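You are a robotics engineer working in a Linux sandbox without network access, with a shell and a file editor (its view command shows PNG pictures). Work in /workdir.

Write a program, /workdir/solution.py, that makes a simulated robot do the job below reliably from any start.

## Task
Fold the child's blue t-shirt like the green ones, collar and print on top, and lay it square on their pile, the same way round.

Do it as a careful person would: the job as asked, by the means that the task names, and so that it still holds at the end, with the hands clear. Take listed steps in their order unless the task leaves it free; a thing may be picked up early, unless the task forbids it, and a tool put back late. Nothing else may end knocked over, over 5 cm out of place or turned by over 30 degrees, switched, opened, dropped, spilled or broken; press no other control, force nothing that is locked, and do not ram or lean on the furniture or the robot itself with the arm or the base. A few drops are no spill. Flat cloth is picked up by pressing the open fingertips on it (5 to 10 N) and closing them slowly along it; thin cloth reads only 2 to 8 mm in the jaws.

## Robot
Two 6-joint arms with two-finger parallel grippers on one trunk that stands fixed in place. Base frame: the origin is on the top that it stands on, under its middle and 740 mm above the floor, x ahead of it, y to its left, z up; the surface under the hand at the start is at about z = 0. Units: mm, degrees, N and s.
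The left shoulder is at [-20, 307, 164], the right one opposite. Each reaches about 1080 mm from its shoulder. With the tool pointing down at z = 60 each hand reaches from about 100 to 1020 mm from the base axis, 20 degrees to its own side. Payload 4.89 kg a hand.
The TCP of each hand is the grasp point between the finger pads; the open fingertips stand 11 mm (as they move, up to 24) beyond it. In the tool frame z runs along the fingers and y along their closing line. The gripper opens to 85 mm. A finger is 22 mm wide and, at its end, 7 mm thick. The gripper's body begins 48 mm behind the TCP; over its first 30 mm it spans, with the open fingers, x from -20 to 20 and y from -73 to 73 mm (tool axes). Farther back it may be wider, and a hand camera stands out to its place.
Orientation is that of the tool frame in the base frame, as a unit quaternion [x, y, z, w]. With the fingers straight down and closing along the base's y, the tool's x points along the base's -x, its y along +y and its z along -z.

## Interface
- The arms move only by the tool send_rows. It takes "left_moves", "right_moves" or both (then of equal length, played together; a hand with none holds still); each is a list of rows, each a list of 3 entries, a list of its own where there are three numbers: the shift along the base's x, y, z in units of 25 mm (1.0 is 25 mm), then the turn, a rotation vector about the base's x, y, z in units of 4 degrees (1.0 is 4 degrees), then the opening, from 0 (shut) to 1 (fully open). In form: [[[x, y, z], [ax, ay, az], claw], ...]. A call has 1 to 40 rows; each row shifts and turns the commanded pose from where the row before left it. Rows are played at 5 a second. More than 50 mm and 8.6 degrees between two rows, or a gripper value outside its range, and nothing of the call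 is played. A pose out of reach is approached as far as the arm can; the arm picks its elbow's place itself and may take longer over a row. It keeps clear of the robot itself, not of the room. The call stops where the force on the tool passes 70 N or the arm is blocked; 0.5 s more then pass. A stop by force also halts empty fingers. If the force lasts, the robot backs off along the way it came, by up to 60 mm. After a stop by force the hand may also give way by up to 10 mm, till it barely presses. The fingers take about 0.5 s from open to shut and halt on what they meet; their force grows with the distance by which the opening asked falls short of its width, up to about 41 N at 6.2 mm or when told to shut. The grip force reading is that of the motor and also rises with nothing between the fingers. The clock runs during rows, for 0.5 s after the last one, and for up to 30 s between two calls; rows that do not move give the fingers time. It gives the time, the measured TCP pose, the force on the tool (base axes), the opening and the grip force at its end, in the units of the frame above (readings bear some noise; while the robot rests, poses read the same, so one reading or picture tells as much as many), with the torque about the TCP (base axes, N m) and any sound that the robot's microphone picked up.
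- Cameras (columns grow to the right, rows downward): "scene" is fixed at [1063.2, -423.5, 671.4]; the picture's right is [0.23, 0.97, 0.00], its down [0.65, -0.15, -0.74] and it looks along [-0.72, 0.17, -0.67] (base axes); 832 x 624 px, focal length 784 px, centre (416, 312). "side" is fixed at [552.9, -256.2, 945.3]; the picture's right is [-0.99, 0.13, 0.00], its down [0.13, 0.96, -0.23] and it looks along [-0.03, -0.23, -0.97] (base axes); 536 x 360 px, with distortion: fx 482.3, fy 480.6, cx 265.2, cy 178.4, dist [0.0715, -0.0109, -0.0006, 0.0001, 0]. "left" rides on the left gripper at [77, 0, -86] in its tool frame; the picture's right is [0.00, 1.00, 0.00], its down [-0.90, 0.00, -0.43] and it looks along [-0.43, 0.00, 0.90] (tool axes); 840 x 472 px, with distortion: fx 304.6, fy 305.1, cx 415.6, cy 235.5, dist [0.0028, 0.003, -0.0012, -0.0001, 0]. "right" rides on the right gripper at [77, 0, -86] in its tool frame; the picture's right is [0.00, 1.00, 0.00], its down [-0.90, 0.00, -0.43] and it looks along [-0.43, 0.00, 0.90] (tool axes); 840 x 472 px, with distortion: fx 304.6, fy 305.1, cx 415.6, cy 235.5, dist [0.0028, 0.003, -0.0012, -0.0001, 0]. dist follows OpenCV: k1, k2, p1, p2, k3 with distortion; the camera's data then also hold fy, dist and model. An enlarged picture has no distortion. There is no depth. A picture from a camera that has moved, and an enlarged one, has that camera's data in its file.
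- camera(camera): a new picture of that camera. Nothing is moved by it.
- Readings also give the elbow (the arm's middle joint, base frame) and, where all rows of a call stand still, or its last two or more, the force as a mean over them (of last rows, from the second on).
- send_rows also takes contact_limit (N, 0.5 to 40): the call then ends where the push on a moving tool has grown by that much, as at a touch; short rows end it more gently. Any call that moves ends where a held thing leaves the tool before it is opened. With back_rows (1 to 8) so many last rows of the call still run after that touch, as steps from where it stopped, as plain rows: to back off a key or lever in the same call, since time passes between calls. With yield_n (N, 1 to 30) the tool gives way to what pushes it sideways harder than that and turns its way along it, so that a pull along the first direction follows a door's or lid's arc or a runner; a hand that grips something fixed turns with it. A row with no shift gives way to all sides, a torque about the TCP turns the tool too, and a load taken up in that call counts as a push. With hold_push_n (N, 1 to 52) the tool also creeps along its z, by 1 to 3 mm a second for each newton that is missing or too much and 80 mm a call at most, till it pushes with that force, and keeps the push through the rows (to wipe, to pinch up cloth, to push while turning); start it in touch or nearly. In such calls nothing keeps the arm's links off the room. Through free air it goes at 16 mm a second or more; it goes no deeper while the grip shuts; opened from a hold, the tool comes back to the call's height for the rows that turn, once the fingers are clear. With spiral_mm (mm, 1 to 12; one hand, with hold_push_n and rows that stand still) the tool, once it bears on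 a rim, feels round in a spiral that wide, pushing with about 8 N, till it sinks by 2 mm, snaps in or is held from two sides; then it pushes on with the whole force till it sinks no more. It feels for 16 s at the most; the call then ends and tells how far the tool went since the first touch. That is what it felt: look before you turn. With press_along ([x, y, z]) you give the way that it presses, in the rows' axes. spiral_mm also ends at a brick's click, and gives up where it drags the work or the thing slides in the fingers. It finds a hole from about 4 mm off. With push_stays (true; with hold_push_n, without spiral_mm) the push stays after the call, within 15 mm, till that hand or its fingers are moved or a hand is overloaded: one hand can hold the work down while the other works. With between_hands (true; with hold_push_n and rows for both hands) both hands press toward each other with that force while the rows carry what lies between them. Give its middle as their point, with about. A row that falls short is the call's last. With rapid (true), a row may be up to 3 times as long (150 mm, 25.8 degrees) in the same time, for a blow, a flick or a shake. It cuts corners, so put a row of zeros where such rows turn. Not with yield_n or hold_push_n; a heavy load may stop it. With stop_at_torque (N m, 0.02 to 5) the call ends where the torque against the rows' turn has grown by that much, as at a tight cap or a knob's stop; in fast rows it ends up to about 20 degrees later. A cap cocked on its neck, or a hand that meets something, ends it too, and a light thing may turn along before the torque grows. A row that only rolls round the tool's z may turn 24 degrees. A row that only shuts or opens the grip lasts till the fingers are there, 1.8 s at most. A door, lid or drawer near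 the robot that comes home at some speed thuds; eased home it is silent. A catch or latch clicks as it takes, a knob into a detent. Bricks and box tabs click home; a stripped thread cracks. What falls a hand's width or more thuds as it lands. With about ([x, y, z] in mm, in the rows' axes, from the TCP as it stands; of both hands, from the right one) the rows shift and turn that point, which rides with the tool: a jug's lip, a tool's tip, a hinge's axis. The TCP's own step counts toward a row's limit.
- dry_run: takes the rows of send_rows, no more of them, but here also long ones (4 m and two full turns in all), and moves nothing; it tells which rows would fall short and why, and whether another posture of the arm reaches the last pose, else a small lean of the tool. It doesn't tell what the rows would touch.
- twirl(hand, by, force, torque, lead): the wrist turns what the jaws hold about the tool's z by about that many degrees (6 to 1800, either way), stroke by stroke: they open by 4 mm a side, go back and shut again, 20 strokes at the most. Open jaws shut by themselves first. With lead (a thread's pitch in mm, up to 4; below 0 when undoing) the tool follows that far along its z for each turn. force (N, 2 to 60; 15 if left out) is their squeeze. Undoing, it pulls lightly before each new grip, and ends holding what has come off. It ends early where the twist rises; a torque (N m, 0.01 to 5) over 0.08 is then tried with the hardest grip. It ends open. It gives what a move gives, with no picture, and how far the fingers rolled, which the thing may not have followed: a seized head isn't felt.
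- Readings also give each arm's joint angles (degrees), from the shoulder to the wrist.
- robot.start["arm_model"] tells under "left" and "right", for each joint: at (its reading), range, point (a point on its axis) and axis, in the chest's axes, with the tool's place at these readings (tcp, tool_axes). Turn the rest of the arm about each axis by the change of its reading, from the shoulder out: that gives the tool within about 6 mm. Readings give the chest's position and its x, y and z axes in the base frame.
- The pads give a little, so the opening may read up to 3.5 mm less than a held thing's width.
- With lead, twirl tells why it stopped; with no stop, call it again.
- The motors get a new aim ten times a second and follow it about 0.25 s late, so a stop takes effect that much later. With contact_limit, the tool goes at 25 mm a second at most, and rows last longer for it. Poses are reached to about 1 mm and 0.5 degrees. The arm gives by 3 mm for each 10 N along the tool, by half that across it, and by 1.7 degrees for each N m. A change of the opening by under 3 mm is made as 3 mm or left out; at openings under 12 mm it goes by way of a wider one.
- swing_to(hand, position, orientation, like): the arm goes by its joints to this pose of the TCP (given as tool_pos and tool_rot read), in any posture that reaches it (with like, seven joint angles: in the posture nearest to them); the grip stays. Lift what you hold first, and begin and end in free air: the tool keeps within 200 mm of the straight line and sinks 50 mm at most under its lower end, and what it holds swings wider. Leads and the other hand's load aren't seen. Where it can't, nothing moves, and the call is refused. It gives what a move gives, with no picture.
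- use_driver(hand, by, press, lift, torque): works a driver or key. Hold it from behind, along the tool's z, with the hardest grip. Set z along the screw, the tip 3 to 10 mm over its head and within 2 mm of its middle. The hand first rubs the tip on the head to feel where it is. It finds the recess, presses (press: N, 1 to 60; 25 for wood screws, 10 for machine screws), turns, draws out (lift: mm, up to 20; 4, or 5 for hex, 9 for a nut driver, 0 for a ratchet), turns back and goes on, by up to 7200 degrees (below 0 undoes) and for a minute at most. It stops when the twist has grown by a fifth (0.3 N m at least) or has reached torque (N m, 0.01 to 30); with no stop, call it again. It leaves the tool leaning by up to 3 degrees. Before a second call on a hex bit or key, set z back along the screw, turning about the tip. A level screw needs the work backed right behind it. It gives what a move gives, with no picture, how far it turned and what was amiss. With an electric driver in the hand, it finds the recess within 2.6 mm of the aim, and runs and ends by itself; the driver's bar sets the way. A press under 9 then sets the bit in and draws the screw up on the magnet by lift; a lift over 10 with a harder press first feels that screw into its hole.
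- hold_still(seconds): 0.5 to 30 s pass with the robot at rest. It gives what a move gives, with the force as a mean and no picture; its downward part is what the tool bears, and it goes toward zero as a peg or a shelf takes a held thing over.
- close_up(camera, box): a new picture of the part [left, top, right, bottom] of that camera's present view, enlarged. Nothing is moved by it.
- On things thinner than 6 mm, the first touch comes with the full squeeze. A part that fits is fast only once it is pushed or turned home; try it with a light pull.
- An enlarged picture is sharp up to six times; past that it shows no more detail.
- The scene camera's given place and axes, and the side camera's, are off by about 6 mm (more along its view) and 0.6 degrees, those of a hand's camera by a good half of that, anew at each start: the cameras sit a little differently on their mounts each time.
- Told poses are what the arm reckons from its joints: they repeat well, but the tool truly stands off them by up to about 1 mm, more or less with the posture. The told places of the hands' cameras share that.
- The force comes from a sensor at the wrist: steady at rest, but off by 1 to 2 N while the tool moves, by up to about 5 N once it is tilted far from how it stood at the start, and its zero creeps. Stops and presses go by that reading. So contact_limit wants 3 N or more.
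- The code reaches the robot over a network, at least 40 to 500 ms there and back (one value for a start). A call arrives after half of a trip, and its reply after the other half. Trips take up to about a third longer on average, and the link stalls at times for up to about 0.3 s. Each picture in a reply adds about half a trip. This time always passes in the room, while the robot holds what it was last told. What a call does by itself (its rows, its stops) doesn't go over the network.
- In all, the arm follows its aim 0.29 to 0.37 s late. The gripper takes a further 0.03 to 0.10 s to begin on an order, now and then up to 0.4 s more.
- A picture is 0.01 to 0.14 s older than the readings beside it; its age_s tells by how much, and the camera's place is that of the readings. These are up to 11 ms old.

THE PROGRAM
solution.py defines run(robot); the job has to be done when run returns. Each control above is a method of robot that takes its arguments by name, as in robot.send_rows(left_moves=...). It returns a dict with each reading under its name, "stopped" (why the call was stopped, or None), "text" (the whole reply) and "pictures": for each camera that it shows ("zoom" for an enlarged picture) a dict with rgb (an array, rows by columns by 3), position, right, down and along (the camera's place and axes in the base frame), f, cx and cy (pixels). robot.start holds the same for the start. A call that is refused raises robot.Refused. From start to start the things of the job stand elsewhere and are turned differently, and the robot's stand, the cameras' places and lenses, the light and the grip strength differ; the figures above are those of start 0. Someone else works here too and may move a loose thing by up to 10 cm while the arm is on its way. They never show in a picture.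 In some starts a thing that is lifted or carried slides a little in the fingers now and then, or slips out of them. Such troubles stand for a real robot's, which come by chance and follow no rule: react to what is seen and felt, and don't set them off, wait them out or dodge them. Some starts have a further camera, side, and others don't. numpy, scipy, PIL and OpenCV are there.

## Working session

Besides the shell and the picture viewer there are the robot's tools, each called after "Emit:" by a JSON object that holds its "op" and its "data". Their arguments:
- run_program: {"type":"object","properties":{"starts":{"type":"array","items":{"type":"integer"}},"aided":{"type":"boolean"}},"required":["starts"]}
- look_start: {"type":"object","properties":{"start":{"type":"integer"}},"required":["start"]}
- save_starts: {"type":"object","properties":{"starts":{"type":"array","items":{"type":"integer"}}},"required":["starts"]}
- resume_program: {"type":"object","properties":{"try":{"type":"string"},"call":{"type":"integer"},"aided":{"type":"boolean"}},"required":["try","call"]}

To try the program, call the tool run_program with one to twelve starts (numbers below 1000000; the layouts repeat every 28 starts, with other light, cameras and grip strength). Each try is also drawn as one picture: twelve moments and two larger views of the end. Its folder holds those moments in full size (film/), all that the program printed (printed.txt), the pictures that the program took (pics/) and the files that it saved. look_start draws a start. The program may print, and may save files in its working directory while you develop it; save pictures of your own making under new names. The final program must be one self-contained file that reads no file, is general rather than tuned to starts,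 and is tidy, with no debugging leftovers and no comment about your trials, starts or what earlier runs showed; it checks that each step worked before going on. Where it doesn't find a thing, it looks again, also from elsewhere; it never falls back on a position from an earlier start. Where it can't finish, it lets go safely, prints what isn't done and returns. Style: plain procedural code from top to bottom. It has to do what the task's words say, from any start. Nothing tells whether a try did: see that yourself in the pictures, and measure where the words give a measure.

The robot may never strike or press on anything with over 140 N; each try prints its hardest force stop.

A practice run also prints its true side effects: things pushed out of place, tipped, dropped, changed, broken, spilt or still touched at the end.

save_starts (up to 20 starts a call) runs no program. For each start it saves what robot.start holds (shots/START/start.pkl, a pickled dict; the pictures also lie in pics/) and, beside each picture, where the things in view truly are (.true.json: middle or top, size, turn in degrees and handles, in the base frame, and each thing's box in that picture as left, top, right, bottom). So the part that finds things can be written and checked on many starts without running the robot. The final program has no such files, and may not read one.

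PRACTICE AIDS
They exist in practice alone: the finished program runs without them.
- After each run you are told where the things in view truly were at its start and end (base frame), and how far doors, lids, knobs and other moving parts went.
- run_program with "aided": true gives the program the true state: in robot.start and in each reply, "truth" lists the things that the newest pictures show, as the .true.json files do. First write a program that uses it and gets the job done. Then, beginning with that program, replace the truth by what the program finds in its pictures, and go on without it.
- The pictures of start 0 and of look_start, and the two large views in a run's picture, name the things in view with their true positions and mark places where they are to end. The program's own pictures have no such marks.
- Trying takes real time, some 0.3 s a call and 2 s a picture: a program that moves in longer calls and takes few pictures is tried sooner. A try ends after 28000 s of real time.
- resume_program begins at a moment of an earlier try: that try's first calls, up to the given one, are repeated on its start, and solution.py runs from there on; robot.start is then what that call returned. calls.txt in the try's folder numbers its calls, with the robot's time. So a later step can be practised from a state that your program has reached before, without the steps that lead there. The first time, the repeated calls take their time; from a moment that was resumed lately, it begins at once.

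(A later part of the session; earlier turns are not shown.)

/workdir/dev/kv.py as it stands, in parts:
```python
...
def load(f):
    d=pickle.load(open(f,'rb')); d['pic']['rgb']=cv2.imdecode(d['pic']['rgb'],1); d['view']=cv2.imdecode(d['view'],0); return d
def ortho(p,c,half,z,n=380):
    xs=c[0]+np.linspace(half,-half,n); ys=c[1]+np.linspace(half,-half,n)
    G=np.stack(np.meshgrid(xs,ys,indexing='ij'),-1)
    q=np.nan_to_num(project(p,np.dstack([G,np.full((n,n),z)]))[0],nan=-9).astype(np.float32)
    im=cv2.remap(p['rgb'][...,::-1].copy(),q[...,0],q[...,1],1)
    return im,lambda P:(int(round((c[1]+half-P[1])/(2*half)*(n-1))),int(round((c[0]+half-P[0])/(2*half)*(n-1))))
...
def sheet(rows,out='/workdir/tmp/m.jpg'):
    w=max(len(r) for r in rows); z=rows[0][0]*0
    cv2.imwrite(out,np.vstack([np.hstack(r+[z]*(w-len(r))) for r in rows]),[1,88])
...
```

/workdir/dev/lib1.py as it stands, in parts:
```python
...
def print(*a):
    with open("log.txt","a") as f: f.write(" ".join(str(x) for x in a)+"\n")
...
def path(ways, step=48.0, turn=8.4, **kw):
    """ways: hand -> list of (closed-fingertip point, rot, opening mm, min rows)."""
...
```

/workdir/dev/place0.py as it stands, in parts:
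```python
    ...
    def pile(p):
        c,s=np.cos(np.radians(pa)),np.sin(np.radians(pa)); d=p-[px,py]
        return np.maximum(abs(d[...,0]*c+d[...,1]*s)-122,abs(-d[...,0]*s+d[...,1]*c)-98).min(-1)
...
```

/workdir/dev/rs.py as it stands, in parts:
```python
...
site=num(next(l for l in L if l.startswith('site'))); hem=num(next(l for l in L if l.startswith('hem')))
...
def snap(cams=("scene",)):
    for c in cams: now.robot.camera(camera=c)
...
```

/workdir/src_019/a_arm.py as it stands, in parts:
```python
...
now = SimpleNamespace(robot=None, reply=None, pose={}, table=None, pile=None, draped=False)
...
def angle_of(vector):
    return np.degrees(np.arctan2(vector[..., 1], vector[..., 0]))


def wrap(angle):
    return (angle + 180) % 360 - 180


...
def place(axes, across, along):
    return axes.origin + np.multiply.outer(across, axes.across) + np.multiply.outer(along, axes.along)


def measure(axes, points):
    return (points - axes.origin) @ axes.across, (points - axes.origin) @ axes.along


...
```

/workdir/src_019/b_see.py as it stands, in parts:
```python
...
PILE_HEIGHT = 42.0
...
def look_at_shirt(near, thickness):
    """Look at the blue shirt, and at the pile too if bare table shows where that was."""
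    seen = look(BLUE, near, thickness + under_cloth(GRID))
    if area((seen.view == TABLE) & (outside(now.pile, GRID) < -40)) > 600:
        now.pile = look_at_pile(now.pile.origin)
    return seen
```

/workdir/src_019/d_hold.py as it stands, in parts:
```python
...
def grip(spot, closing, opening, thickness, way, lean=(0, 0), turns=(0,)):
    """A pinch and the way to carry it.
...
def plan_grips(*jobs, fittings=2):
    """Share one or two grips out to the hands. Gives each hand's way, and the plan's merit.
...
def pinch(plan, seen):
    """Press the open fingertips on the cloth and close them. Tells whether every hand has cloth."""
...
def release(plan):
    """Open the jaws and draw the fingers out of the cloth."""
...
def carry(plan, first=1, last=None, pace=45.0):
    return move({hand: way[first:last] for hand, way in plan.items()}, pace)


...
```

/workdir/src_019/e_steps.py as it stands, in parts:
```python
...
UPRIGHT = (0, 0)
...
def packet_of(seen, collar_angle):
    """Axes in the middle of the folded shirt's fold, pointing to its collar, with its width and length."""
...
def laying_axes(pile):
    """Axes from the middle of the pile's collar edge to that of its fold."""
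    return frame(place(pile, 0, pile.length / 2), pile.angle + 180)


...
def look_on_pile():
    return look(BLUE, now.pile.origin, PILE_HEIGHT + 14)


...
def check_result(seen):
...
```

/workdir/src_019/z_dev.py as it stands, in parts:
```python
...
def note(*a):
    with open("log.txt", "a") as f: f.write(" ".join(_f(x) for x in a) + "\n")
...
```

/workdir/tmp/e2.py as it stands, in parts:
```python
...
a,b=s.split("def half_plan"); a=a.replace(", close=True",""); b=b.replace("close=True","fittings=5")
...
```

View /workdir/tmp/m.jpg

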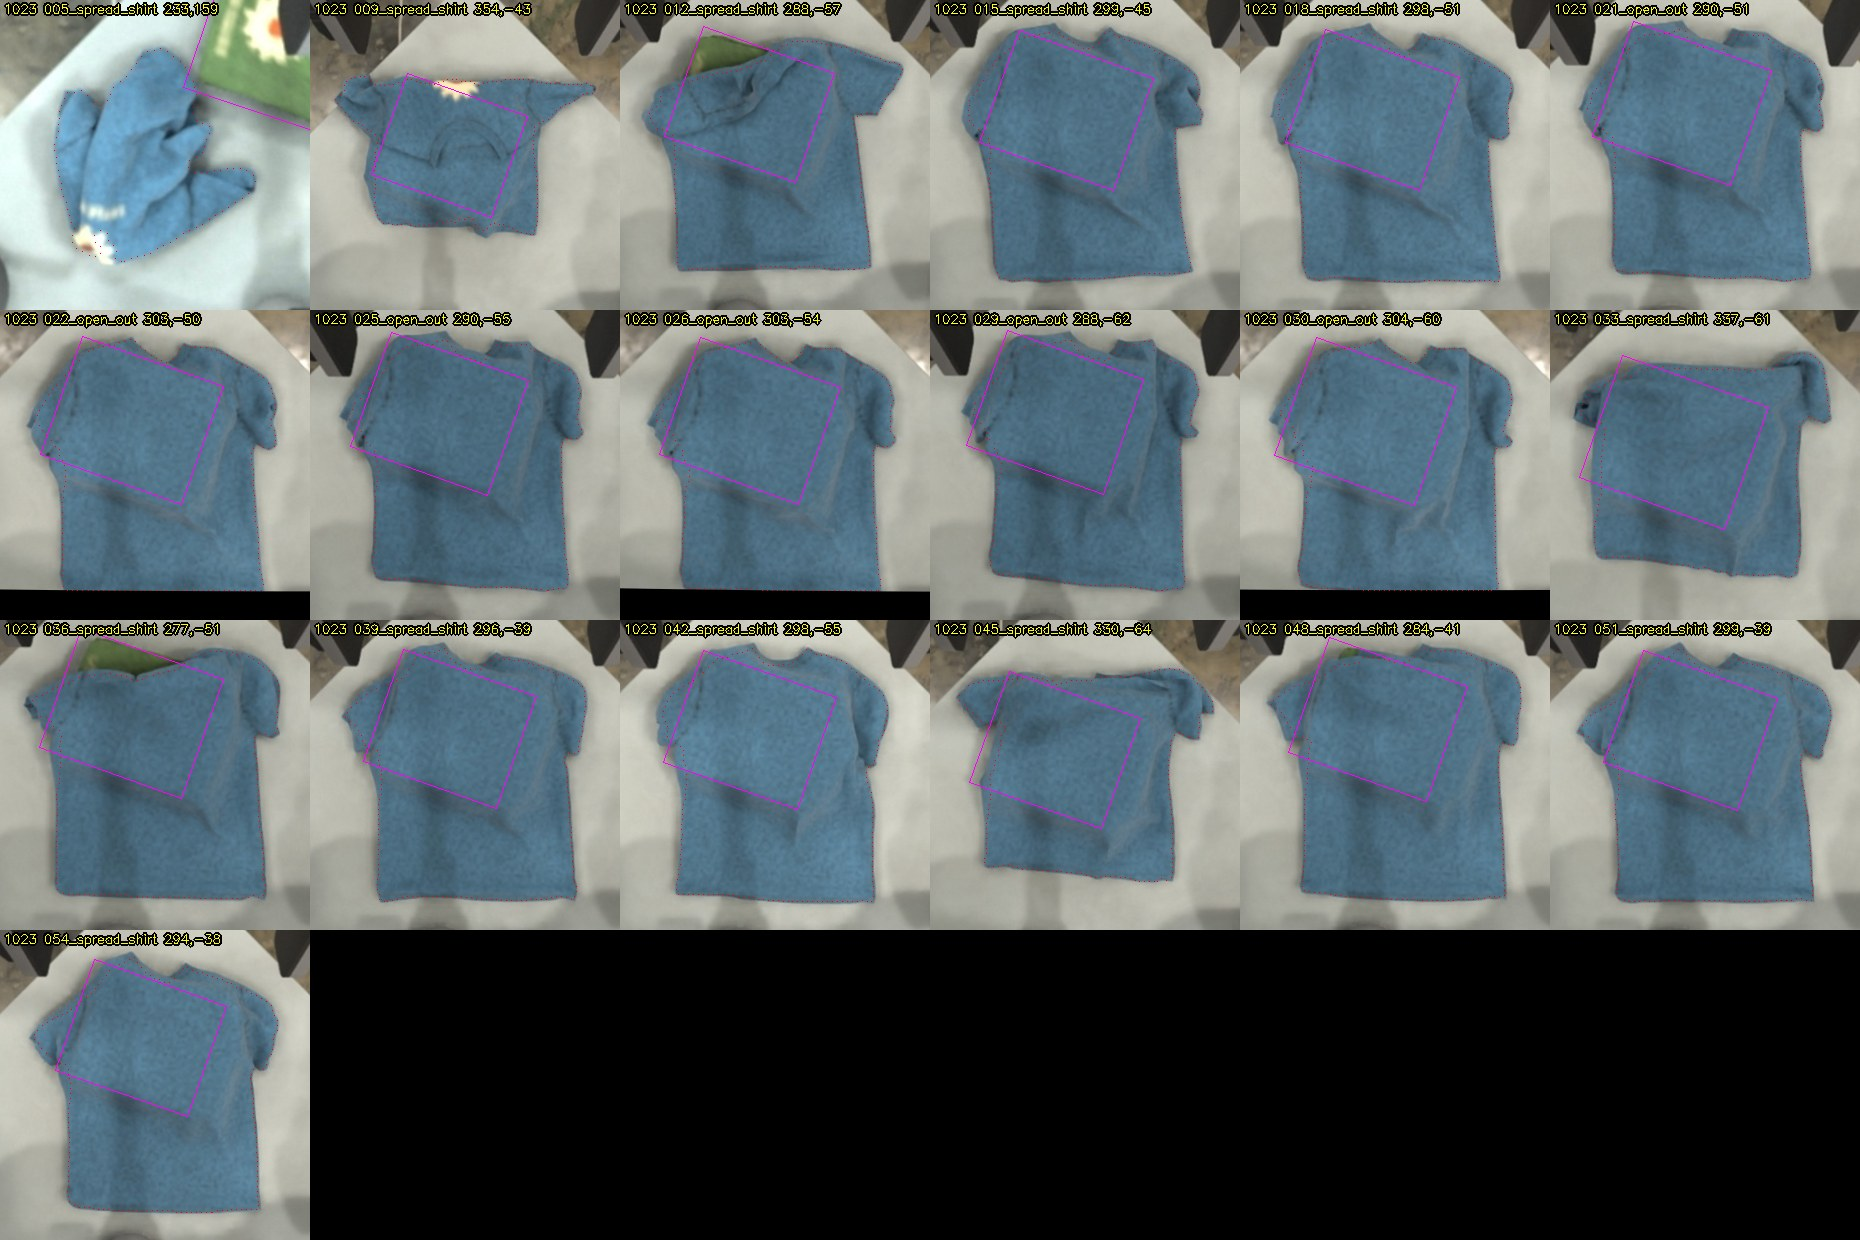

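```bash
cd /workdir && for s in 1022 1011; do sed -n '/^packet/,$p' runs/019_start$s/log.txt | cut -c1-260; echo; done; for s in 1028 1017 1011 1022; do awk '/real/{for(i=1;i<=NF;i++) if($i=="real") t+=$(i+1)} END{print t}' runs/019_start$s/log.txt; done; cat dev/rs.py
```

```text
packet (332 34) -69 172 221 -69 175 35208
short 171
plan -7.4 (left (393 42 10 21 -12 -4.7 36) (401 -562 56 56 6.3 -39 0.0)) (right (281 -0.7 10 21 10 3.8 36) (321 -651 56 34 4.1 4.0 0.0))
  #79 t=221.3 real 20 (l (398 45 104) w36.3 F (-0.2 0.0 0.9) off0) (r (276 -2.9 103) w35.5 F (0.9 0.1 0.0) off2) 
  pic 23 still_there left
still left 0.0 21416
  pic 24 still_there right
still right 0.0 24628
dry left hand would fall short: row 28, 29 (row 28: the arm would meet the other arm; short by 16.0 mm and 2.0 degrees; no clear posture reaches the last pose from here)
  #83 t=223.4 real 8 (l (398 45 35) w36.3 F (-0.8 -0.1 2.1) off1) (r (276 -3.2 34) w35.9 F (1.0 0.8 1.6) off2) 
  #84 t=224.7 real 15 (l (398 45 34) w36.3 F (-0.6 0.0 4.4) off1) (r (276 -2.7 32) w35.9 F (-0.1 0.2 4.8) off1) 
  #85 t=231.4 real 105 (l (398 44 34) w8.1 F (-0.9 -0.2 5.4) off0) (r (276 -2.5 33) w8.9 F (0.9 1.7 5.6) off0) 
  #86 t=238.1 real 99 (l (233 -401 309) w4.1 F (-0.2 -0.2 0.9) off1) (r (154 -499 308) w7.8 F (0.2 0.1 -0.8) off1) 
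  pic 25 glance left
  pic 26 glance right
pile now ((401 -647) 139 188 244)
  #89 t=240.0 real 17 (l (233 -399 281) w4.1 F (-0.1 -1.2 2.0) off1) (r (155 -498 267) w7.8 F (0.3 0.2 0.1) off1) 
  #90 t=242.9 real 43 (l (399 -546 80) w3.7 F (-2.1 1.1 4.6) off0) (r (319 -652 84) w7.8 F (0.2 1.3 1.4) off0) 
  #91 t=244.6 real 19 (l (396 -528 161) w35.5 F (-0.5 0.7 1.7) off0) (r (317 -654 173) w36.3 F (-0.1 0.5 -0.5) off0) 
  #92 t=251.3 real 12 (l (400 469 324) w85.1 F (-0.2 -0.3 0.3) off0) (r (486 -654 402) w85.1 F (-0.9 -0.7 -0.8) off0) 
  pic 27 look_on_pile right
  #94 t=253.2 real 2 (l (400 469 324) w85.1 F (0.0 -0.5 0.1) off1) (r (387 -562 401) w85.1 F (-0.9 -0.8 -0.5) off0) 
  pic 28 look_on_pile right
packet (377 -628) 136 174 205 135 199 34804
plan 18 (right (367 -618 52 -134 0.0 0.0 36) (486 -720 56 -132 0.0 0.0 0.0))
  #96 t=258.4 real 8 (l (400 469 324) w85.1 F (0.3 -0.5 0.1) off1) (r (366 -618 145) w35.5 F (-0.1 0.4 -0.1) off1) 
  pic 29 still_there right
still right 0.0 23924
dry every row is in reach
  #99 t=260.2 real 6 (r (366 -618 75) w35.9 F (-0.3 0.2 0.1) off0) 
  #100 t=261.4 real 13 (r (367 -619 70) w35.9 F (0.1 0.3 2.1) off1) 
  #101 t=262.9 real 18 (r (367 -618 68) w35.9 F (-0.5 0.5 7.4) off0) 
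  #102 t=269.4 real 89 (r (366 -619 70) w7.0 F (-1.2 1.4 8.6) off0) 
  #103 t=272.7 real 42 (r (485 -721 79) w4.4 F (-0.7 1.0 -0.4) off1) 
  #104 t=274.3 real 11 (r (485 -720 170) w36.3 F (0.0 0.3 -1.1) off1) 
  #105 t=278.7 real 6 (l (400 469 324) w85.1 F (0.0 -0.6 0.0) off1) (r (486 -654 402) w82.9 F (-0.7 -0.8 -0.7) off1) 
  pic 30 look_on_pile right
packet (493 -724) 140 175 219 139 208 39020
beyond the pile (3.9 17 -1.0 -3.1) 39020 899
  #107 t=281.1 real 3 (l (400 469 324) w85.1 F (-0.5 -0.8 -0.1) off1) (r (399 -470 324) w82.9 F (0.1 0.6 -0.6) off0) 

packet (329 -17) 3.2 163 210 2.5 167 32984
short 0
plan 3.5 (left (340 39 10 -87 0.2 -4.1 36) (482 -464 56 -102 13 -18 0.0)) (right (346 -71 10 -87 -1.3 23 36) (420 -556 56 -141 -16 6.1 0.0))
  #108 t=324.6 real 20 (l (339 41 104) w35.5 F (-0.3 -0.4 0.6) off1) (r (346 -79 104) w36.0 F (-1.0 0.8 0.4) off2) 
  pic 30 still_there left
still left 0.0 23740
  pic 31 still_there right
still right 0.0 20716
dry every row is in reach
  #112 t=327.9 real 8 (l (340 41 34) w35.5 F (-0.2 0.0 1.7) off1) (r (346 -80 35) w36.0 F (-0.9 1.4 2.0) off1) 
  #113 t=329.4 real 16 (l (340 41 32) w36.0 F (-0.9 -0.2 3.7) off1) (r (346 -80 33) w36.0 F (-1.8 1.6 4.9) off1) 
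  #114 t=336.4 real 96 (l (339 41 34) w7.9 F (-0.3 -1.2 3.7) off0) (r (346 -80 34) w7.2 F (-0.6 1.3 3.5) off0) 
  #115 t=342.6 real 76 (l (284 -332 310) w6.7 F (-0.4 -0.3 -0.6) off1) (r (227 -433 308) w7.2 F (-1.3 1.3 -0.5) off1) 
  pic 32 glance left
  pic 33 glance right
pile now ((362 -451) 144 193 207)
  #118 t=349.2 real 80 (l (476 -457 80) w7.2 F (-2.1 -0.4 2.6) off1) (r (427 -558 80) w7.2 F (-1.5 1.5 3.0) off2) 
  #119 t=351.7 real 34 (l (470 -447 166) w36.0 F (-0.4 -0.5 -0.6) off1) (r (434 -561 167) w36.0 F (-0.4 0.4 -0.1) off0) 
  #120 t=358.3 real 12 (l (399 470 324) w82.8 F (-0.2 -0.5 0.0) off1) (r (441 -452 402) w82.8 F (0.0 -0.6 -1.4) off1) 
  pic 34 look_on_pile right
packet (471 -526) 146 165 216 147 175 34096
beyond the pile (-10 1.0 -29 19) 34096 777
  #122 t=360.8 real 3 (l (400 469 324) w82.8 F (0.1 -0.7 0.0) off1) (r (400 -470 323) w82.8 F (0.0 0.8 0.1) off1) 

1667
1548
1945
1801
"""rs.py RUN START BODYFILE: build a solution for resume_program, with table, pile and site taken from that run's log"""
import sys,re,glob,pickle,numpy as np
run,start,body=sys.argv[1:4]
d=f'/workdir/runs/{run}_start{start}'
k=pickle.load(open(sorted(glob.glob(d+'/k_*.pkl'))[-1],'rb'))
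L=[l for l in open(d+'/log.txt')]
num=lambda l:[float(x) for x in re.findall(r'-?\d+\.?\d*',l)]
site=num(next(l for l in L if l.startswith('site'))); hem=num(next(l for l in L if l.startswith('hem')))
src=''.join(open(f).read() for f in sorted(glob.glob('/workdir/src/[a-z]_*.py')))
box=lambda b:'_box(%r,%r,%r,%r)'%(b.origin.tolist(),float(b.angle),float(b.width),float(b.length))
src+=f'''
def _box(o,a,w,l):
    b=frame(o,a); b.width,b.length=w,l; return b
def snap(cams=("scene",)):
    for c in cams: now.robot.camera(camera=c)
def run(robot):
    robot=logged(robot)
    now.robot,now.reply,now.draped=robot,robot.start,{bool(k['draped'])}
    now.pose={{h:read_pose(h,OPEN if now.reply[h+"_width"]>60 else 0 if now.reply[h+"_width"]<14 else now.reply[h+"_width"]) for h in HANDS}}
    now.table={box(k['table'])}; now.pile={box(k['pile'])}
    site=frame({site[:2]},{site[2]}); site.draped=now.draped
    hem=_box({hem[:2]},{hem[2]},{hem[3]},0)
'''+''.join('    '+l for l in open(body))
open('/workdir/solution.py','w').write(src); compile(src,'s','exec')
```

```bash
cd /workdir && export OMP_NUM_THREADS=1 OPENBLAS_NUM_THREADS=1 && python dev/kv.py 019 1028 1017 1011 1022 -n235 -l8
```

```text
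(no output)
```

View /workdir/tmp/m.jpg

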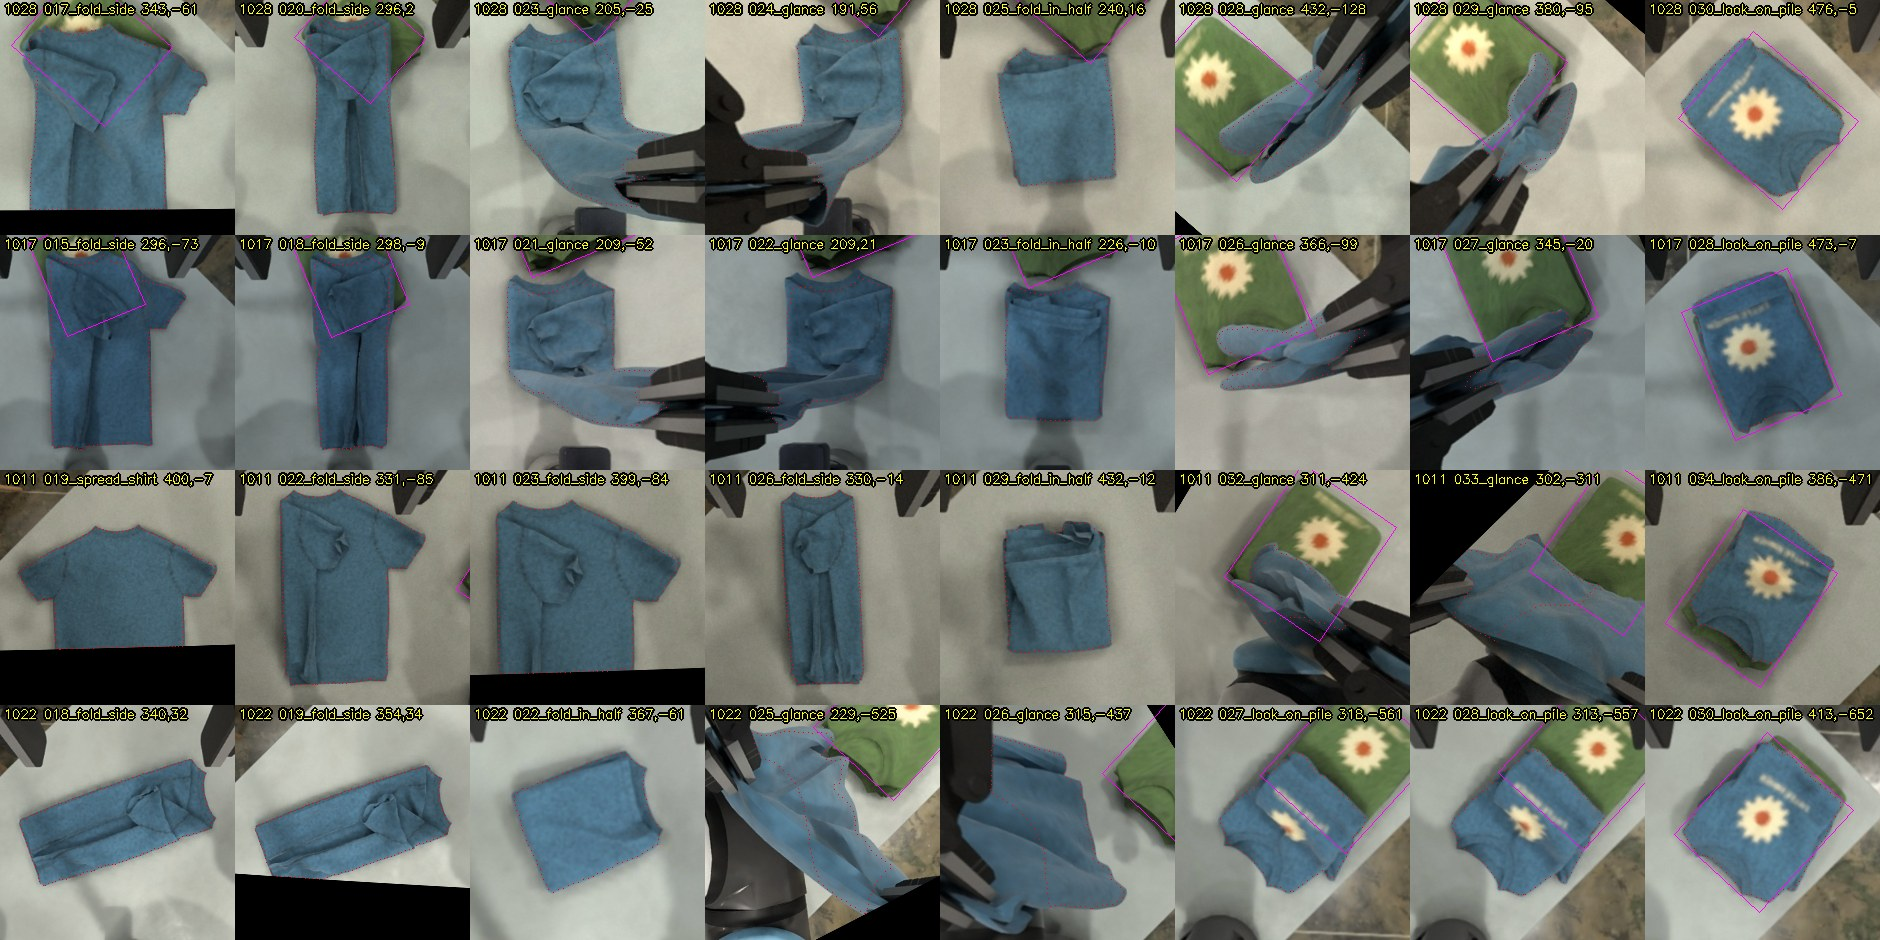

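```bash
cd /workdir && grep -n "pic 22\|pic 25 fold" -B1 runs/019_start1022/log.txt | cut -c1-120; sed -n 74,82p runs/019_start1022/calls.txt | cut -c1-160; cat > exp/one.py <<'EOF'
seen=look_at_shirt(np.array([367.,-61]),15)
packet=packet_of(seen,site.angle)
goal, drop, opening = laying_axes(now.pile), now.pile.length, 40
turn = wrap(goal.angle - packet.angle)
course = [(-28, drop+15), (-28, drop - 22), (-8, drop - 26), (17, drop - 32), (42, drop - 46), (67, drop - 64),
          (87, drop - 82), (107, drop - 101), (127, drop - 121), (152, drop - 147), (177, drop - 174),
          (drop - 34, 32), (drop - 20, 14)]
spot=place(packet,0,16)
way = [(place(packet, 0, along), z, UPRIGHT, 0) for along, z in ((18, 30), (26, 60), (45, 105), (70, 150), (95, 195))]
for share in np.linspace(0, 1, 16):
    way.append(((1 - share) * place(packet, 0, 130) + share * place(goal, 0, -28), PILE_HEIGHT + drop + 35, UPRIGHT, share * turn))
way += [(place(goal, 0, along), PILE_HEIGHT + z, -20 * np.clip(along / drop, 0, 1) * goal.along, turn) for along, z in course]
plan,_=plan_grips(grip(spot,packet.angle,opening,10,way))
if pinch(plan,seen):
    carry(plan,1,22,30); snap(("scene",))
    carry(plan,22,28,25); snap(("scene",))
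    carry(plan,28,None,25); release(plan)
    seen=look_on_pile(); snap(("scene",))
    try: check_result(seen)
    except Unfinished as e: print(e)
EOF
python dev/rs.py 019 1022 exp/one.py
```

```text
116-  #77 t=206.7 real 12 (l (400 470 324) w83.2 F (0.0 -0.5 0.3) off0) (r (446 -61 400) w83.6 F (-0.5 -0.7 -0.6) off1) 
117:  pic 22 fold_in_half right
74 193.3 s send_rows
75 199.0 s send_rows
76 200.7 s send_rows
77 206.7 s send_rows
78 206.7 s camera
79 221.3 s send_rows
80 221.4 s camera
81 221.8 s camera
82 222.2 s dry_run
```

Emit:
{"op": "resume_program", "data": {"try": "019_start1022", "call": 77}}

```text
start 1022: the program ran to its end; ended at 238 s after 19 calls; force stops 0; side effects: none; picture: runs/020_start1022/film.png
truly, at the start (base frame, mm): blue t-shirt middle [698.0, -389.0, 21.0], its own corners (two of the hem, then the upper outer ends) [[671.0, -421.0, 3.0], [684.0, -442.0, 2.0], [788.0, -425.0, 1.0], [570.0, -439.0, 2.0]], the middle of its top edge [655.0, -365.0, 1.0], 28% lying open; folded green t-shirt middle [415.0, -653.0, 31.0], turned 48.0 degrees; folded green t-shirt middle [403.0, -649.0, 10.0], turned 46.0 degrees
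truly, at the end (base frame, mm): blue t-shirt middle [441.0, -677.0, 59.0], its own corners (two of the hem, then the upper outer ends) [[352.0, -668.0, 49.0], [404.0, -628.0, 48.0], [381.0, -668.0, 63.0], [476.0, -633.0, 57.0]], the middle of its top edge [357.0, -597.0, 43.0], 25% lying open; folded green t-shirt middle [415.0, -653.0, 31.0], turned 48.0 degrees; folded green t-shirt middle [403.0, -649.0, 10.0], turned 46.0 degrees
```

```bash
cd /workdir; cut -c1-200 runs/020_start1022/log.txt; ls runs/020_start1022/pics; cat dev/pm.py; cat > dev/rv.py <<'EOF'
"""rv.py RUNDIR x0,y0,x1,y1: scene crops and the last ortho view"""
import sys; sys.path.insert(0,'/workdir/dev')
from kv import *
rows=[]
x0,y0,x1,y1=map(int,sys.argv[1].split(','))
for d in sys.argv[2:]:
    d='/workdir/runs/'+d
    k=load(sorted(glob.glob(d+'/k_*.pkl'))[-1]); b=k['pile']
    im,to=ortho(k['pic'],b.origin,170,50,440)
    for e,c in((0,(255,0,255)),(15,(0,255,255))):
        cv2.polylines(im,[np.array([to(place(b,a*(b.width/2+e),g*(b.length/2+e))) for a,g in((1,1),(1,-1),(-1,-1),(-1,1))])],True,c,1)
    rows.append([cv2.resize(cv2.imread(f)[y0:y1,x0:x1],(440,440),interpolation=cv2.INTER_CUBIC) for f in sorted(glob.glob(d+'/pics/*scene.png'))[-3:]]+[im])
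sheet(rows)
EOF
export OMP_NUM_THREADS=1 OPENBLAS_NUM_THREADS=1; python dev/rv.py 0,150,440,590 020_start1022
```

```text
  #1 t=207.7 real 2 (l (400 470 324) w83.2 F (0.2 -0.2 -0.1) off0) (r (440 -62 402) w83.6 F (-0.6 -0.5 -0.7) off0) 
  pic 0 run right
packet (331 33) -69 171 222 -68 174 35216
plan 17 (right (337 18 10 21 0.0 0.0 40) (481 -716 56 48 -13 12 0.0))
  #3 t=211.1 real 5 (l (400 470 324) w83.2 F (-0.1 0.3 0.2) off1) (r (337 18 103) w40.0 F (0.0 0.0 0.2) off1) 
  pic 1 still_there right
still right 0.0 24208
dry every row is in reach
  #6 t=212.8 real 6 (r (337 18 33) w40.0 F (0.2 0.3 0.9) off1) 
  #7 t=214.0 real 15 (r (337 18 29) w40.0 F (0.1 -0.1 3.4) off1) 
  #8 t=215.5 real 16 (r (337 18 28) w40.3 F (-0.8 -0.1 5.8) off0) 
  #9 t=217.3 real 23 (r (338 18 29) w6.3 F (0.6 -1.0 6.0) off0) 
  #10 t=226.0 real 84 (r (315 -512 324) w5.9 F (0.1 0.6 -1.0) off1) 
  #11 t=227.3 real 13 (r (308 -559 324) w5.9 F (-0.2 0.5 -0.9) off3) 
  #13 t=230.1 real 25 (r (381 -625 225) w5.9 F (-0.5 0.6 -0.6) off2) 
  #15 t=233.3 real 33 (r (486 -721 78) w5.9 F (-1.0 0.1 2.6) off2) 
  #16 t=235.0 real 14 (r (493 -727 166) w40.0 F (-0.2 -0.8 -0.4) off1) 
  #17 t=237.3 real 3 (l (400 470 324) w83.2 F (-0.2 -0.3 -0.3) off1) (r (486 -652 400) w85.1 F (-0.5 -0.6 -0.6) off2) 
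  pic 2 look_on_pile right
beyond the pile (-5.6 -6.5 -11 11) 34656 955
100_right.json
100_right.png
102_right.json
102_right.png
111_scene.json
111_scene.png
113_scene.json
113_scene.png
117_right.json
117_right.png
118_scene.json
118_scene.png
"""pm.py RUNDIR cam perrow [x0,y0,x1,y1] : montage of the program's pictures"""
import sys,glob,cv2,numpy as np
d,cam,W=sys.argv[1],sys.argv[2],int(sys.argv[3]); fs=sorted(glob.glob(f'/workdir/runs/{d}/pics/*_{cam}.png'))
c=[int(x) for x in sys.argv[4].split(',')] if len(sys.argv)>4 else None
t=[]
for f in fs:
    im=cv2.imread(f)
    if c: im=im[c[1]:c[3],c[0]:c[2]]
    w=1900//W; im=cv2.resize(im,(w,int(w*im.shape[0]/im.shape[1]))); cv2.putText(im,f.split('/')[-1][:3],(3,15),0,.5,(0,0,255),1); t.append(im)
t+=[t[0]*0]*(-len(t)%W)
cv2.imwrite('/workdir/tmp/m.jpg',np.vstack([np.hstack(t[i:i+W]) for i in range(0,len(t),W)]),[1,88])
```

View /workdir/tmp/m.jpg

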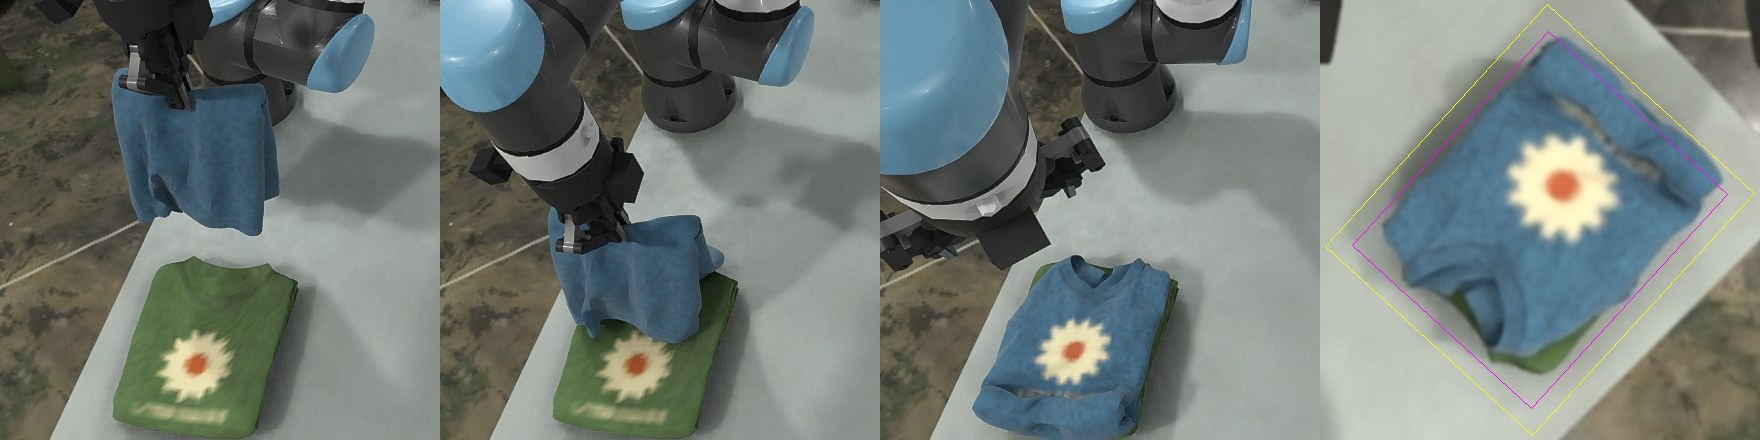

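```bash
cd /workdir && cat > exp/one.py <<'EOF'
seen=look_at_shirt(np.array([367.,-61]),15)
packet=packet_of(seen,site.angle)
goal, drop, opening = laying_axes(now.pile), now.pile.length, 32
turn = wrap(goal.angle - packet.angle)
course = [(-35, drop+15), (-35, drop - 20), (-15, drop - 28), (10, drop - 40), (35, drop - 56), (60, drop - 75),
          (82, drop - 94), (103, drop - 114), (124, drop - 135), (150, drop - 160), (175, drop - 184),
          (drop - 30, 28), (drop - 12, 18)]
spot=place(packet,0,11)
way = [(place(packet, 0, along), z, UPRIGHT, 0) for along, z in ((14, 30), (22, 60), (42, 105), (70, 150), (95, 195))]
for share in np.linspace(0, 1, 16):
    way.append(((1 - share) * place(packet, 0, 130) + share * place(goal, 0, -35), PILE_HEIGHT + drop + 35, UPRIGHT, share * turn))
way += [(place(goal, 0, along), PILE_HEIGHT + z, -55 * np.clip(along / drop, 0, 1) * goal.along, turn) for along, z in course]
plan,_=plan_grips(grip(spot,packet.angle,opening,10,way))
if pinch(plan,seen):
    carry(plan,1,28,30); snap(("scene",))
    carry(plan,28,None,25); snap(("scene",))
    for w in plan.values(): w[0][6]=22
    release(plan)
    seen=look_on_pile(); snap(("scene",))
    try: check_result(seen)
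    except Unfinished as e: print(e)
EOF
python dev/rs.py 019 1022 exp/one.py
```

```text
(no output)
```

Emit:
{"op": "resume_program", "data": {"try": "019_start1022", "call": 77, "aided": true}}

```text
start 1022: the program ran to its end; ended at 237 s after 17 calls; force stops 0; side effects: none; picture: runs/021_start1022/film.png
truly, at the start (base frame, mm): blue t-shirt middle [698.0, -389.0, 21.0], its own corners (two of the hem, then the upper outer ends) [[671.0, -421.0, 3.0], [684.0, -442.0, 2.0], [788.0, -425.0, 1.0], [570.0, -439.0, 2.0]], the middle of its top edge [655.0, -365.0, 1.0], 28% lying open; folded green t-shirt middle [415.0, -653.0, 31.0], turned 48.0 degrees; folded green t-shirt middle [403.0, -649.0, 10.0], turned 46.0 degrees
truly, at the end (base frame, mm): blue t-shirt middle [427.0, -666.0, 60.0], its own corners (two of the hem, then the upper outer ends) [[342.0, -654.0, 46.0], [405.0, -618.0, 56.0], [371.0, -661.0, 72.0], [458.0, -620.0, 62.0]], the middle of its top edge [364.0, -581.0, 43.0], 25% lying open; folded green t-shirt middle [415.0, -653.0, 31.0], turned 48.0 degrees; folded green t-shirt middle [403.0, -649.0, 10.0], turned 46.0 degrees
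```

```bash
cd /workdir; tail -12 runs/021_start1022/log.txt | cut -c1-200; export OMP_NUM_THREADS=1 OPENBLAS_NUM_THREADS=1; python dev/rv.py 0,184,440,624 021_start1022
```

```text
  #8 t=216.8 real 24 (r (336 23 29) w4.4 F (0.0 0.3 2.9) off0) 
  #9 t=225.5 real 88 (r (311 -508 325) w4.1 F (0.0 0.7 -0.8) off1) 
  #10 t=228.4 real 33 (r (378 -623 214) w4.1 F (-0.3 0.0 -0.7) off1) 
   T ((327 -638 43) (371 -600 43) (334 -624 68) (409 -573 81) (332 -570 20)) 0.15 210
  #12 t=231.6 real 43 (r (500 -734 73) w4.1 F (-1.3 -1.9 0.7) off1) 
   T ((344 -654 46) (409 -620 57) (375 -662 73) (460 -622 62) (364 -581 43)) 0.24 91
  #14 t=233.4 real 20 (r (517 -751 153) w21.8 F (-0.7 -2.7 0.1) off2) 
  #15 t=236.1 real 6 (l (400 470 324) w83.2 F (0.3 -0.3 -0.5) off1) (r (485 -654 401) w85.1 F (-0.7 -0.8 -0.7) off2) 
   T ((342 -654 46) (405 -618 56) (371 -661 72) (458 -620 62) (364 -581 43)) 0.25 89
  pic 2 look_on_pile right
   T ((342 -654 46) (405 -618 56) (371 -661 72) (458 -620 62) (364 -581 43)) 0.25 89
beyond the pile (-7.0 -4.4 1.3 4.4) 34640 870
```

View /workdir/tmp/m.jpg

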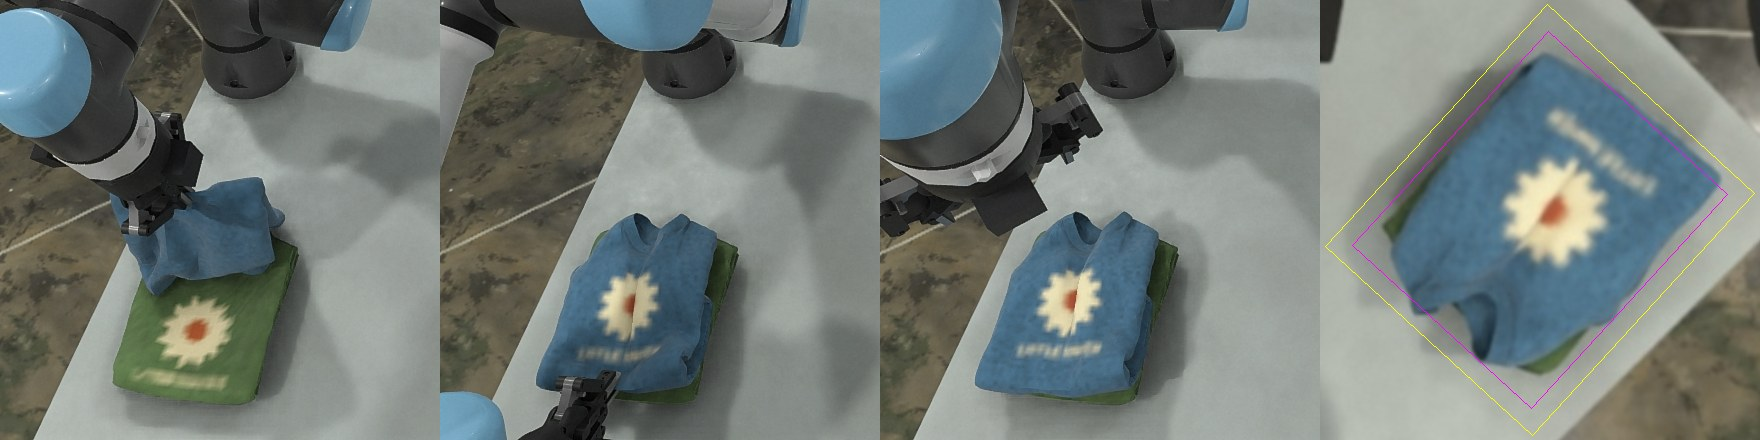

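```bash
cd /workdir && cat > exp/one.py <<'EOF'
seen=look_at_shirt(np.array([367.,-61]),15)
packet=packet_of(seen,site.angle)
goal, drop, opening = laying_axes(now.pile), now.pile.length, 48
turn = wrap(goal.angle - packet.angle)
course = [(-20, 240), (-20, 198), (0, 192), (25, 182), (50, 165), (75, 143), (100, 119), (125, 95), (150, 70), (175, 45), (192, 28), (204, 18)]
spot=place(packet,0,20)
way = [(place(packet, 0, along), z, UPRIGHT, 0) for along, z in ((22, 30), (30, 60), (48, 105), (70, 150), (95, 195))]
for share in np.linspace(0, 1, 16):
    way.append(((1 - share) * place(packet, 0, 130) + share * place(goal, 0, -20), PILE_HEIGHT + 250, UPRIGHT, share * turn))
way += [(place(goal, 0, along), PILE_HEIGHT + z, -55 * np.clip(along / 204, 0, 1) * goal.along, turn) for along, z in course]
plan,_=plan_grips(grip(spot,packet.angle,opening,10,way))
if pinch(plan,seen):
    carry(plan,1,23,40); snap(("scene",))
    carry(plan,23,None,25)
    for w in plan.values(): w[0][6]=24
    release(plan)
    seen=look_on_pile(); snap(("scene",))
    try: check_result(seen)
    except Unfinished as e: print(e)
    for side in (-1,1):
        across,along=measure(now.pile,seen.points)
        edge=(side*across[np.abs(along-62)<8]).max(); lack=now.pile.width/2-edge
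        note("lack",side,lack)
        if lack<8: continue
        out=side*now.pile.across
        spot=place(now.pile,side*(edge-10),62)
        way=[(spot+2*out,PILE_HEIGHT+16,-10*out,0),(spot+(lack+0)*out,PILE_HEIGHT+16,-40*out,0)]
        plan,_=plan_grips(grip(spot,angle_of(out),28,12,way))
        if pinch(plan,seen):
            carry(plan,pace=15)
            for w in plan.values(): w[0][6]=22
            release(plan)
        seen=look_on_pile()
    snap(("scene",))
    try: check_result(seen)
    except Unfinished as e: print(e)
EOF
python dev/rs.py 019 1022 exp/one.py
```

```text
(no output)
```

Emit:
{"op": "resume_program", "data": {"try": "019_start1022", "call": 77, "aided": true}}

```text
start 1022: the program ran to its end; ended at 267 s after 38 calls; force stops 0; side effects: none; picture: runs/022_start1022/film.png
truly, at the start (base frame, mm): blue t-shirt middle [698.0, -389.0, 21.0], its own corners (two of the hem, then the upper outer ends) [[671.0, -421.0, 3.0], [684.0, -442.0, 2.0], [788.0, -425.0, 1.0], [570.0, -439.0, 2.0]], the middle of its top edge [655.0, -365.0, 1.0], 28% lying open; folded green t-shirt middle [415.0, -653.0, 31.0], turned 48.0 degrees; folded green t-shirt middle [403.0, -649.0, 10.0], turned 46.0 degrees
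truly, at the end (base frame, mm): blue t-shirt middle [424.0, -664.0, 58.0], its own corners (two of the hem, then the upper outer ends) [[334.0, -653.0, 46.0], [405.0, -621.0, 56.0], [369.0, -646.0, 61.0], [447.0, -623.0, 59.0]], the middle of its top edge [343.0, -570.0, 43.0], 28% lying open; folded green t-shirt middle [415.0, -653.0, 31.0], turned 48.0 degrees; folded green t-shirt middle [403.0, -649.0, 10.0], turned 46.0 degrees
the shirt does not lie with its print on top as the green ones do
```

```bash
cd /workdir; tail -n +12 runs/022_start1022/log.txt | cut -c1-200; export OMP_NUM_THREADS=1 OPENBLAS_NUM_THREADS=1; python dev/rv.py 0,184,440,624 022_start1022
```

```text
  #7 t=213.7 real 15 (r (339 14 29) w48.5 F (0.0 0.2 4.0) off1) 
  #8 t=216.2 real 33 (r (338 14 31) w4.4 F (-0.1 0.4 0.4) off0) 
  #9 t=222.3 real 65 (r (316 -565 305) w4.4 F (0.1 0.4 -0.8) off1) 
   T ((310 -599 113) (350 -572 121) (305 -575 160) (353 -524 188) (344 -560 85)) 0.10 306
  #11 t=226.9 real 38 (r (496 -729 73) w4.1 F (-0.8 -2.4 1.0) off1) 
  #12 t=228.6 real 8 (r (514 -746 151) w24.1 F (-0.3 -2.4 0.4) off0) 
  #13 t=231.1 real 2 (l (400 470 324) w83.2 F (0.2 -0.1 -0.3) off1) (r (486 -655 401) w85.1 F (-0.5 -0.3 -0.6) off1) 
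   T ((342 -649 46) (416 -626 57) (381 -646 63) (452 -623 61) (369 -570 51)) 0.25 95
  pic 2 look_on_pile right
   T ((342 -649 46) (416 -626 57) (381 -646 63) (452 -623 61) (369 -570 51)) 0.25 95
beyond the pile (-7.5 -5.6 5.0 7.5) 35788 947
lack -1 16
plan 18 (right (322 -662 54 -42 0.0 0.0 28) (311 -674 58 -42 27 30 0.0))
  #16 t=234.4 real 2 (l (400 470 324) w83.2 F (0.2 -0.2 -0.3) off1) (r (323 -662 147) w28.1 F (0.0 0.3 -0.1) off1) 
   T ((342 -649 46) (416 -626 57) (381 -646 63) (452 -623 61) (369 -570 51)) 0.25 95
  pic 3 still_there right
still right 0.0 22836
dry every row is in reach
  #19 t=236.1 real 3 (r (322 -662 78) w28.1 F (0.1 0.5 0.4) off1) 
  #20 t=237.3 real 7 (r (322 -662 72) w28.1 F (-0.1 0.4 2.7) off1) 
  #21 t=238.8 real 8 (r (322 -663 71) w28.1 F (0.1 0.0 6.7) off0) 
  #22 t=244.9 real 35 (r (322 -662 71) w3.0 F (0.3 1.9 5.0) off0) 
  #23 t=246.9 real 20 (r (301 -686 76) w2.2 F (1.3 0.1 0.7) off0) 
  #24 t=248.6 real 8 (r (287 -699 159) w22.6 F (0.8 -0.3 0.3) off0) 
  #25 t=251.7 real 3 (l (400 470 324) w83.2 F (-0.1 -0.1 -0.2) off0) (r (486 -654 402) w85.1 F (-1.0 -0.3 -0.6) off1) 
   T ((334 -653 46) (409 -626 56) (370 -648 61) (446 -624 60) (344 -571 43)) 0.26 90
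  pic 4 look_on_pile right
lack 1 25
plan 18 (right (407 -569 54 -42 0.0 0.0 28) (424 -551 58 -42 -27 -30 0.0))
  #27 t=254.9 real 3 (l (400 470 324) w83.2 F (-0.1 -0.1 -0.5) off0) (r (407 -568 147) w27.8 F (-0.2 0.2 0.1) off0) 
   T ((334 -653 46) (409 -626 56) (370 -648 61) (446 -624 60) (344 -571 43)) 0.26 90
  pic 5 still_there right
still right 0.0 23136
dry every row is in reach
  #30 t=256.5 real 4 (r (408 -568 77) w27.8 F (0.1 0.5 -0.1) off1) 
  #31 t=257.8 real 8 (r (408 -568 71) w27.8 F (0.3 0.6 0.8) off1) 
  #32 t=259.2 real 12 (r (408 -569 69) w28.1 F (0.1 0.9 4.6) off0) 
  #33 t=260.8 real 15 (r (407 -569 69) w3.7 F (-2.6 -0.8 5.3) off0) 
  #34 t=262.6 real 14 (r (434 -539 76) w3.7 F (-1.6 0.4 -0.8) off1) 
  #35 t=264.3 real 7 (r (447 -524 159) w22.6 F (-1.3 0.5 -0.6) off1) 
  #36 t=266.8 real 2 (l (400 470 324) w83.2 F (0.0 -0.3 -0.3) off0) (r (486 -654 401) w85.1 F (-0.7 -0.7 -0.7) off1) 
   T ((334 -653 46) (405 -621 56) (369 -646 61) (447 -623 59) (343 -570 43)) 0.28 91
  pic 6 look_on_pile right
   T ((334 -653 46) (405 -621 56) (369 -646 61) (447 -623 59) (343 -570 43)) 0.28 91
beyond the pile (-3.8 -2.4 5.6 4.7) 37888 950
```

View /workdir/tmp/m.jpg

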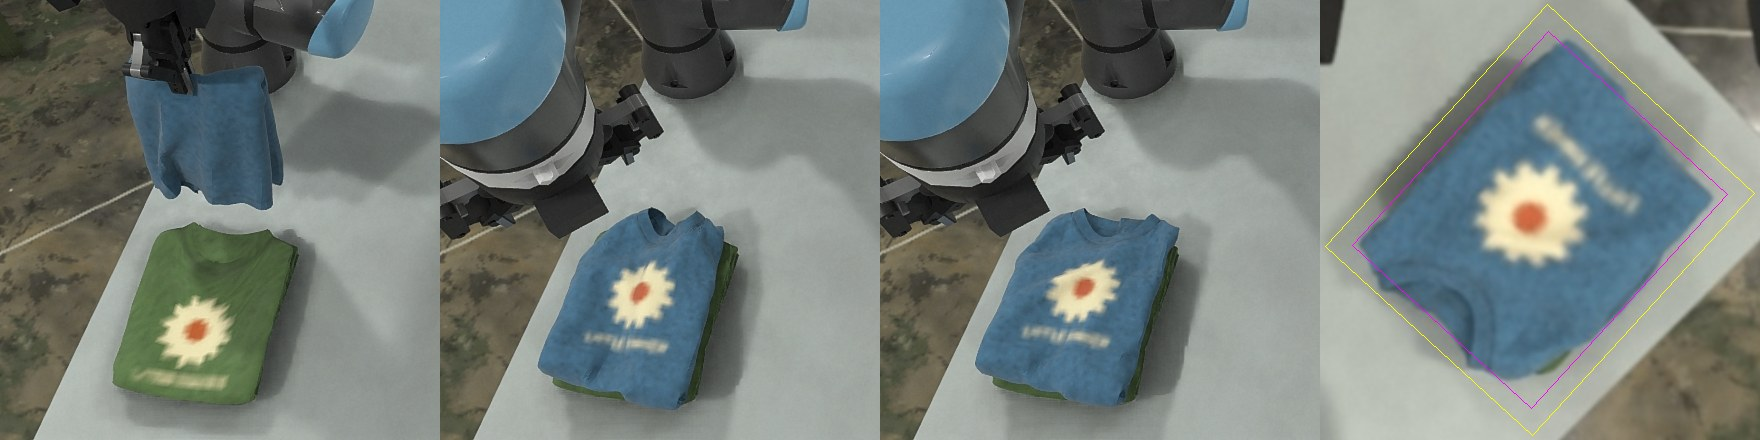

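```bash
cd /workdir && head -4 runs/022_start1022/log.txt | cut -c1-200; for d in runs/01[0-5]_start*; do f=$d/log.txt; [ -f $f ] && grep -q "beyond the pile\|result" $f && echo $d $(grep "^   T" $f | awk '{print $(NF-1)"/"$NF}' | uniq | tail -5 | tr '\n' ' '); done; python - <<'EOF'
import json,glob
f=glob.glob('/workdir/shots/7/*scene*.true.json')+glob.glob('/workdir/shots/7/pics/*scene*.true.json')
print(json.dumps(json.load(open(f[0])))[:1500])
EOF
```

```text
  #1 t=207.6 real 2 (l (400 470 324) w83.2 F (0.4 -0.3 -0.2) off0) (r (440 -62 402) w83.6 F (-0.7 -0.7 -0.7) off0) 
   T ((383 -156 4.0) (413 -141 4.0) (347 -96 7.0) (421 -34 18) (405 -162 2.0)) 0.25 45
  pic 0 run right
packet (331 33) -69 172 222 -68 175 35200
{"time_s": 0.0, "things": [{"name": "blue t-shirt", "centre": [674.0, -366.0, 21.0], "corners": [[705.0, -514.0, 5.0], [791.0, -412.0, 3.0], [659.0, -243.0, 19.0], [523.0, -403.0, 3.0]], "top_z": 67.0, "own_corners": [[648.0, -399.0, 3.0], [661.0, -419.0, 2.0], [764.0, -400.0, 1.0], [547.0, -420.0, 2.0]], "lies_open": 0.29, "neck": [630.0, -344.0, 1.0], "box": [341, 423, 606, 624]}, {"name": "folded green t-shirt", "centre": [434.0, -579.0, 31.0], "size": [189.0, 229.0, 21.0], "yaw": 69.0, "tilt": 0, "foot_top_z": [21.0, 42.0], "box": [71, 324, 272, 515]}, {"name": "folded green t-shirt", "centre": [424.0, -578.0, 10.0], "size": [189.0, 229.0, 21.0], "yaw": 66.0, "tilt": 0, "foot_top_z": [-2.0, 22.0], "box": [69, 350, 272, 521]}]}
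```

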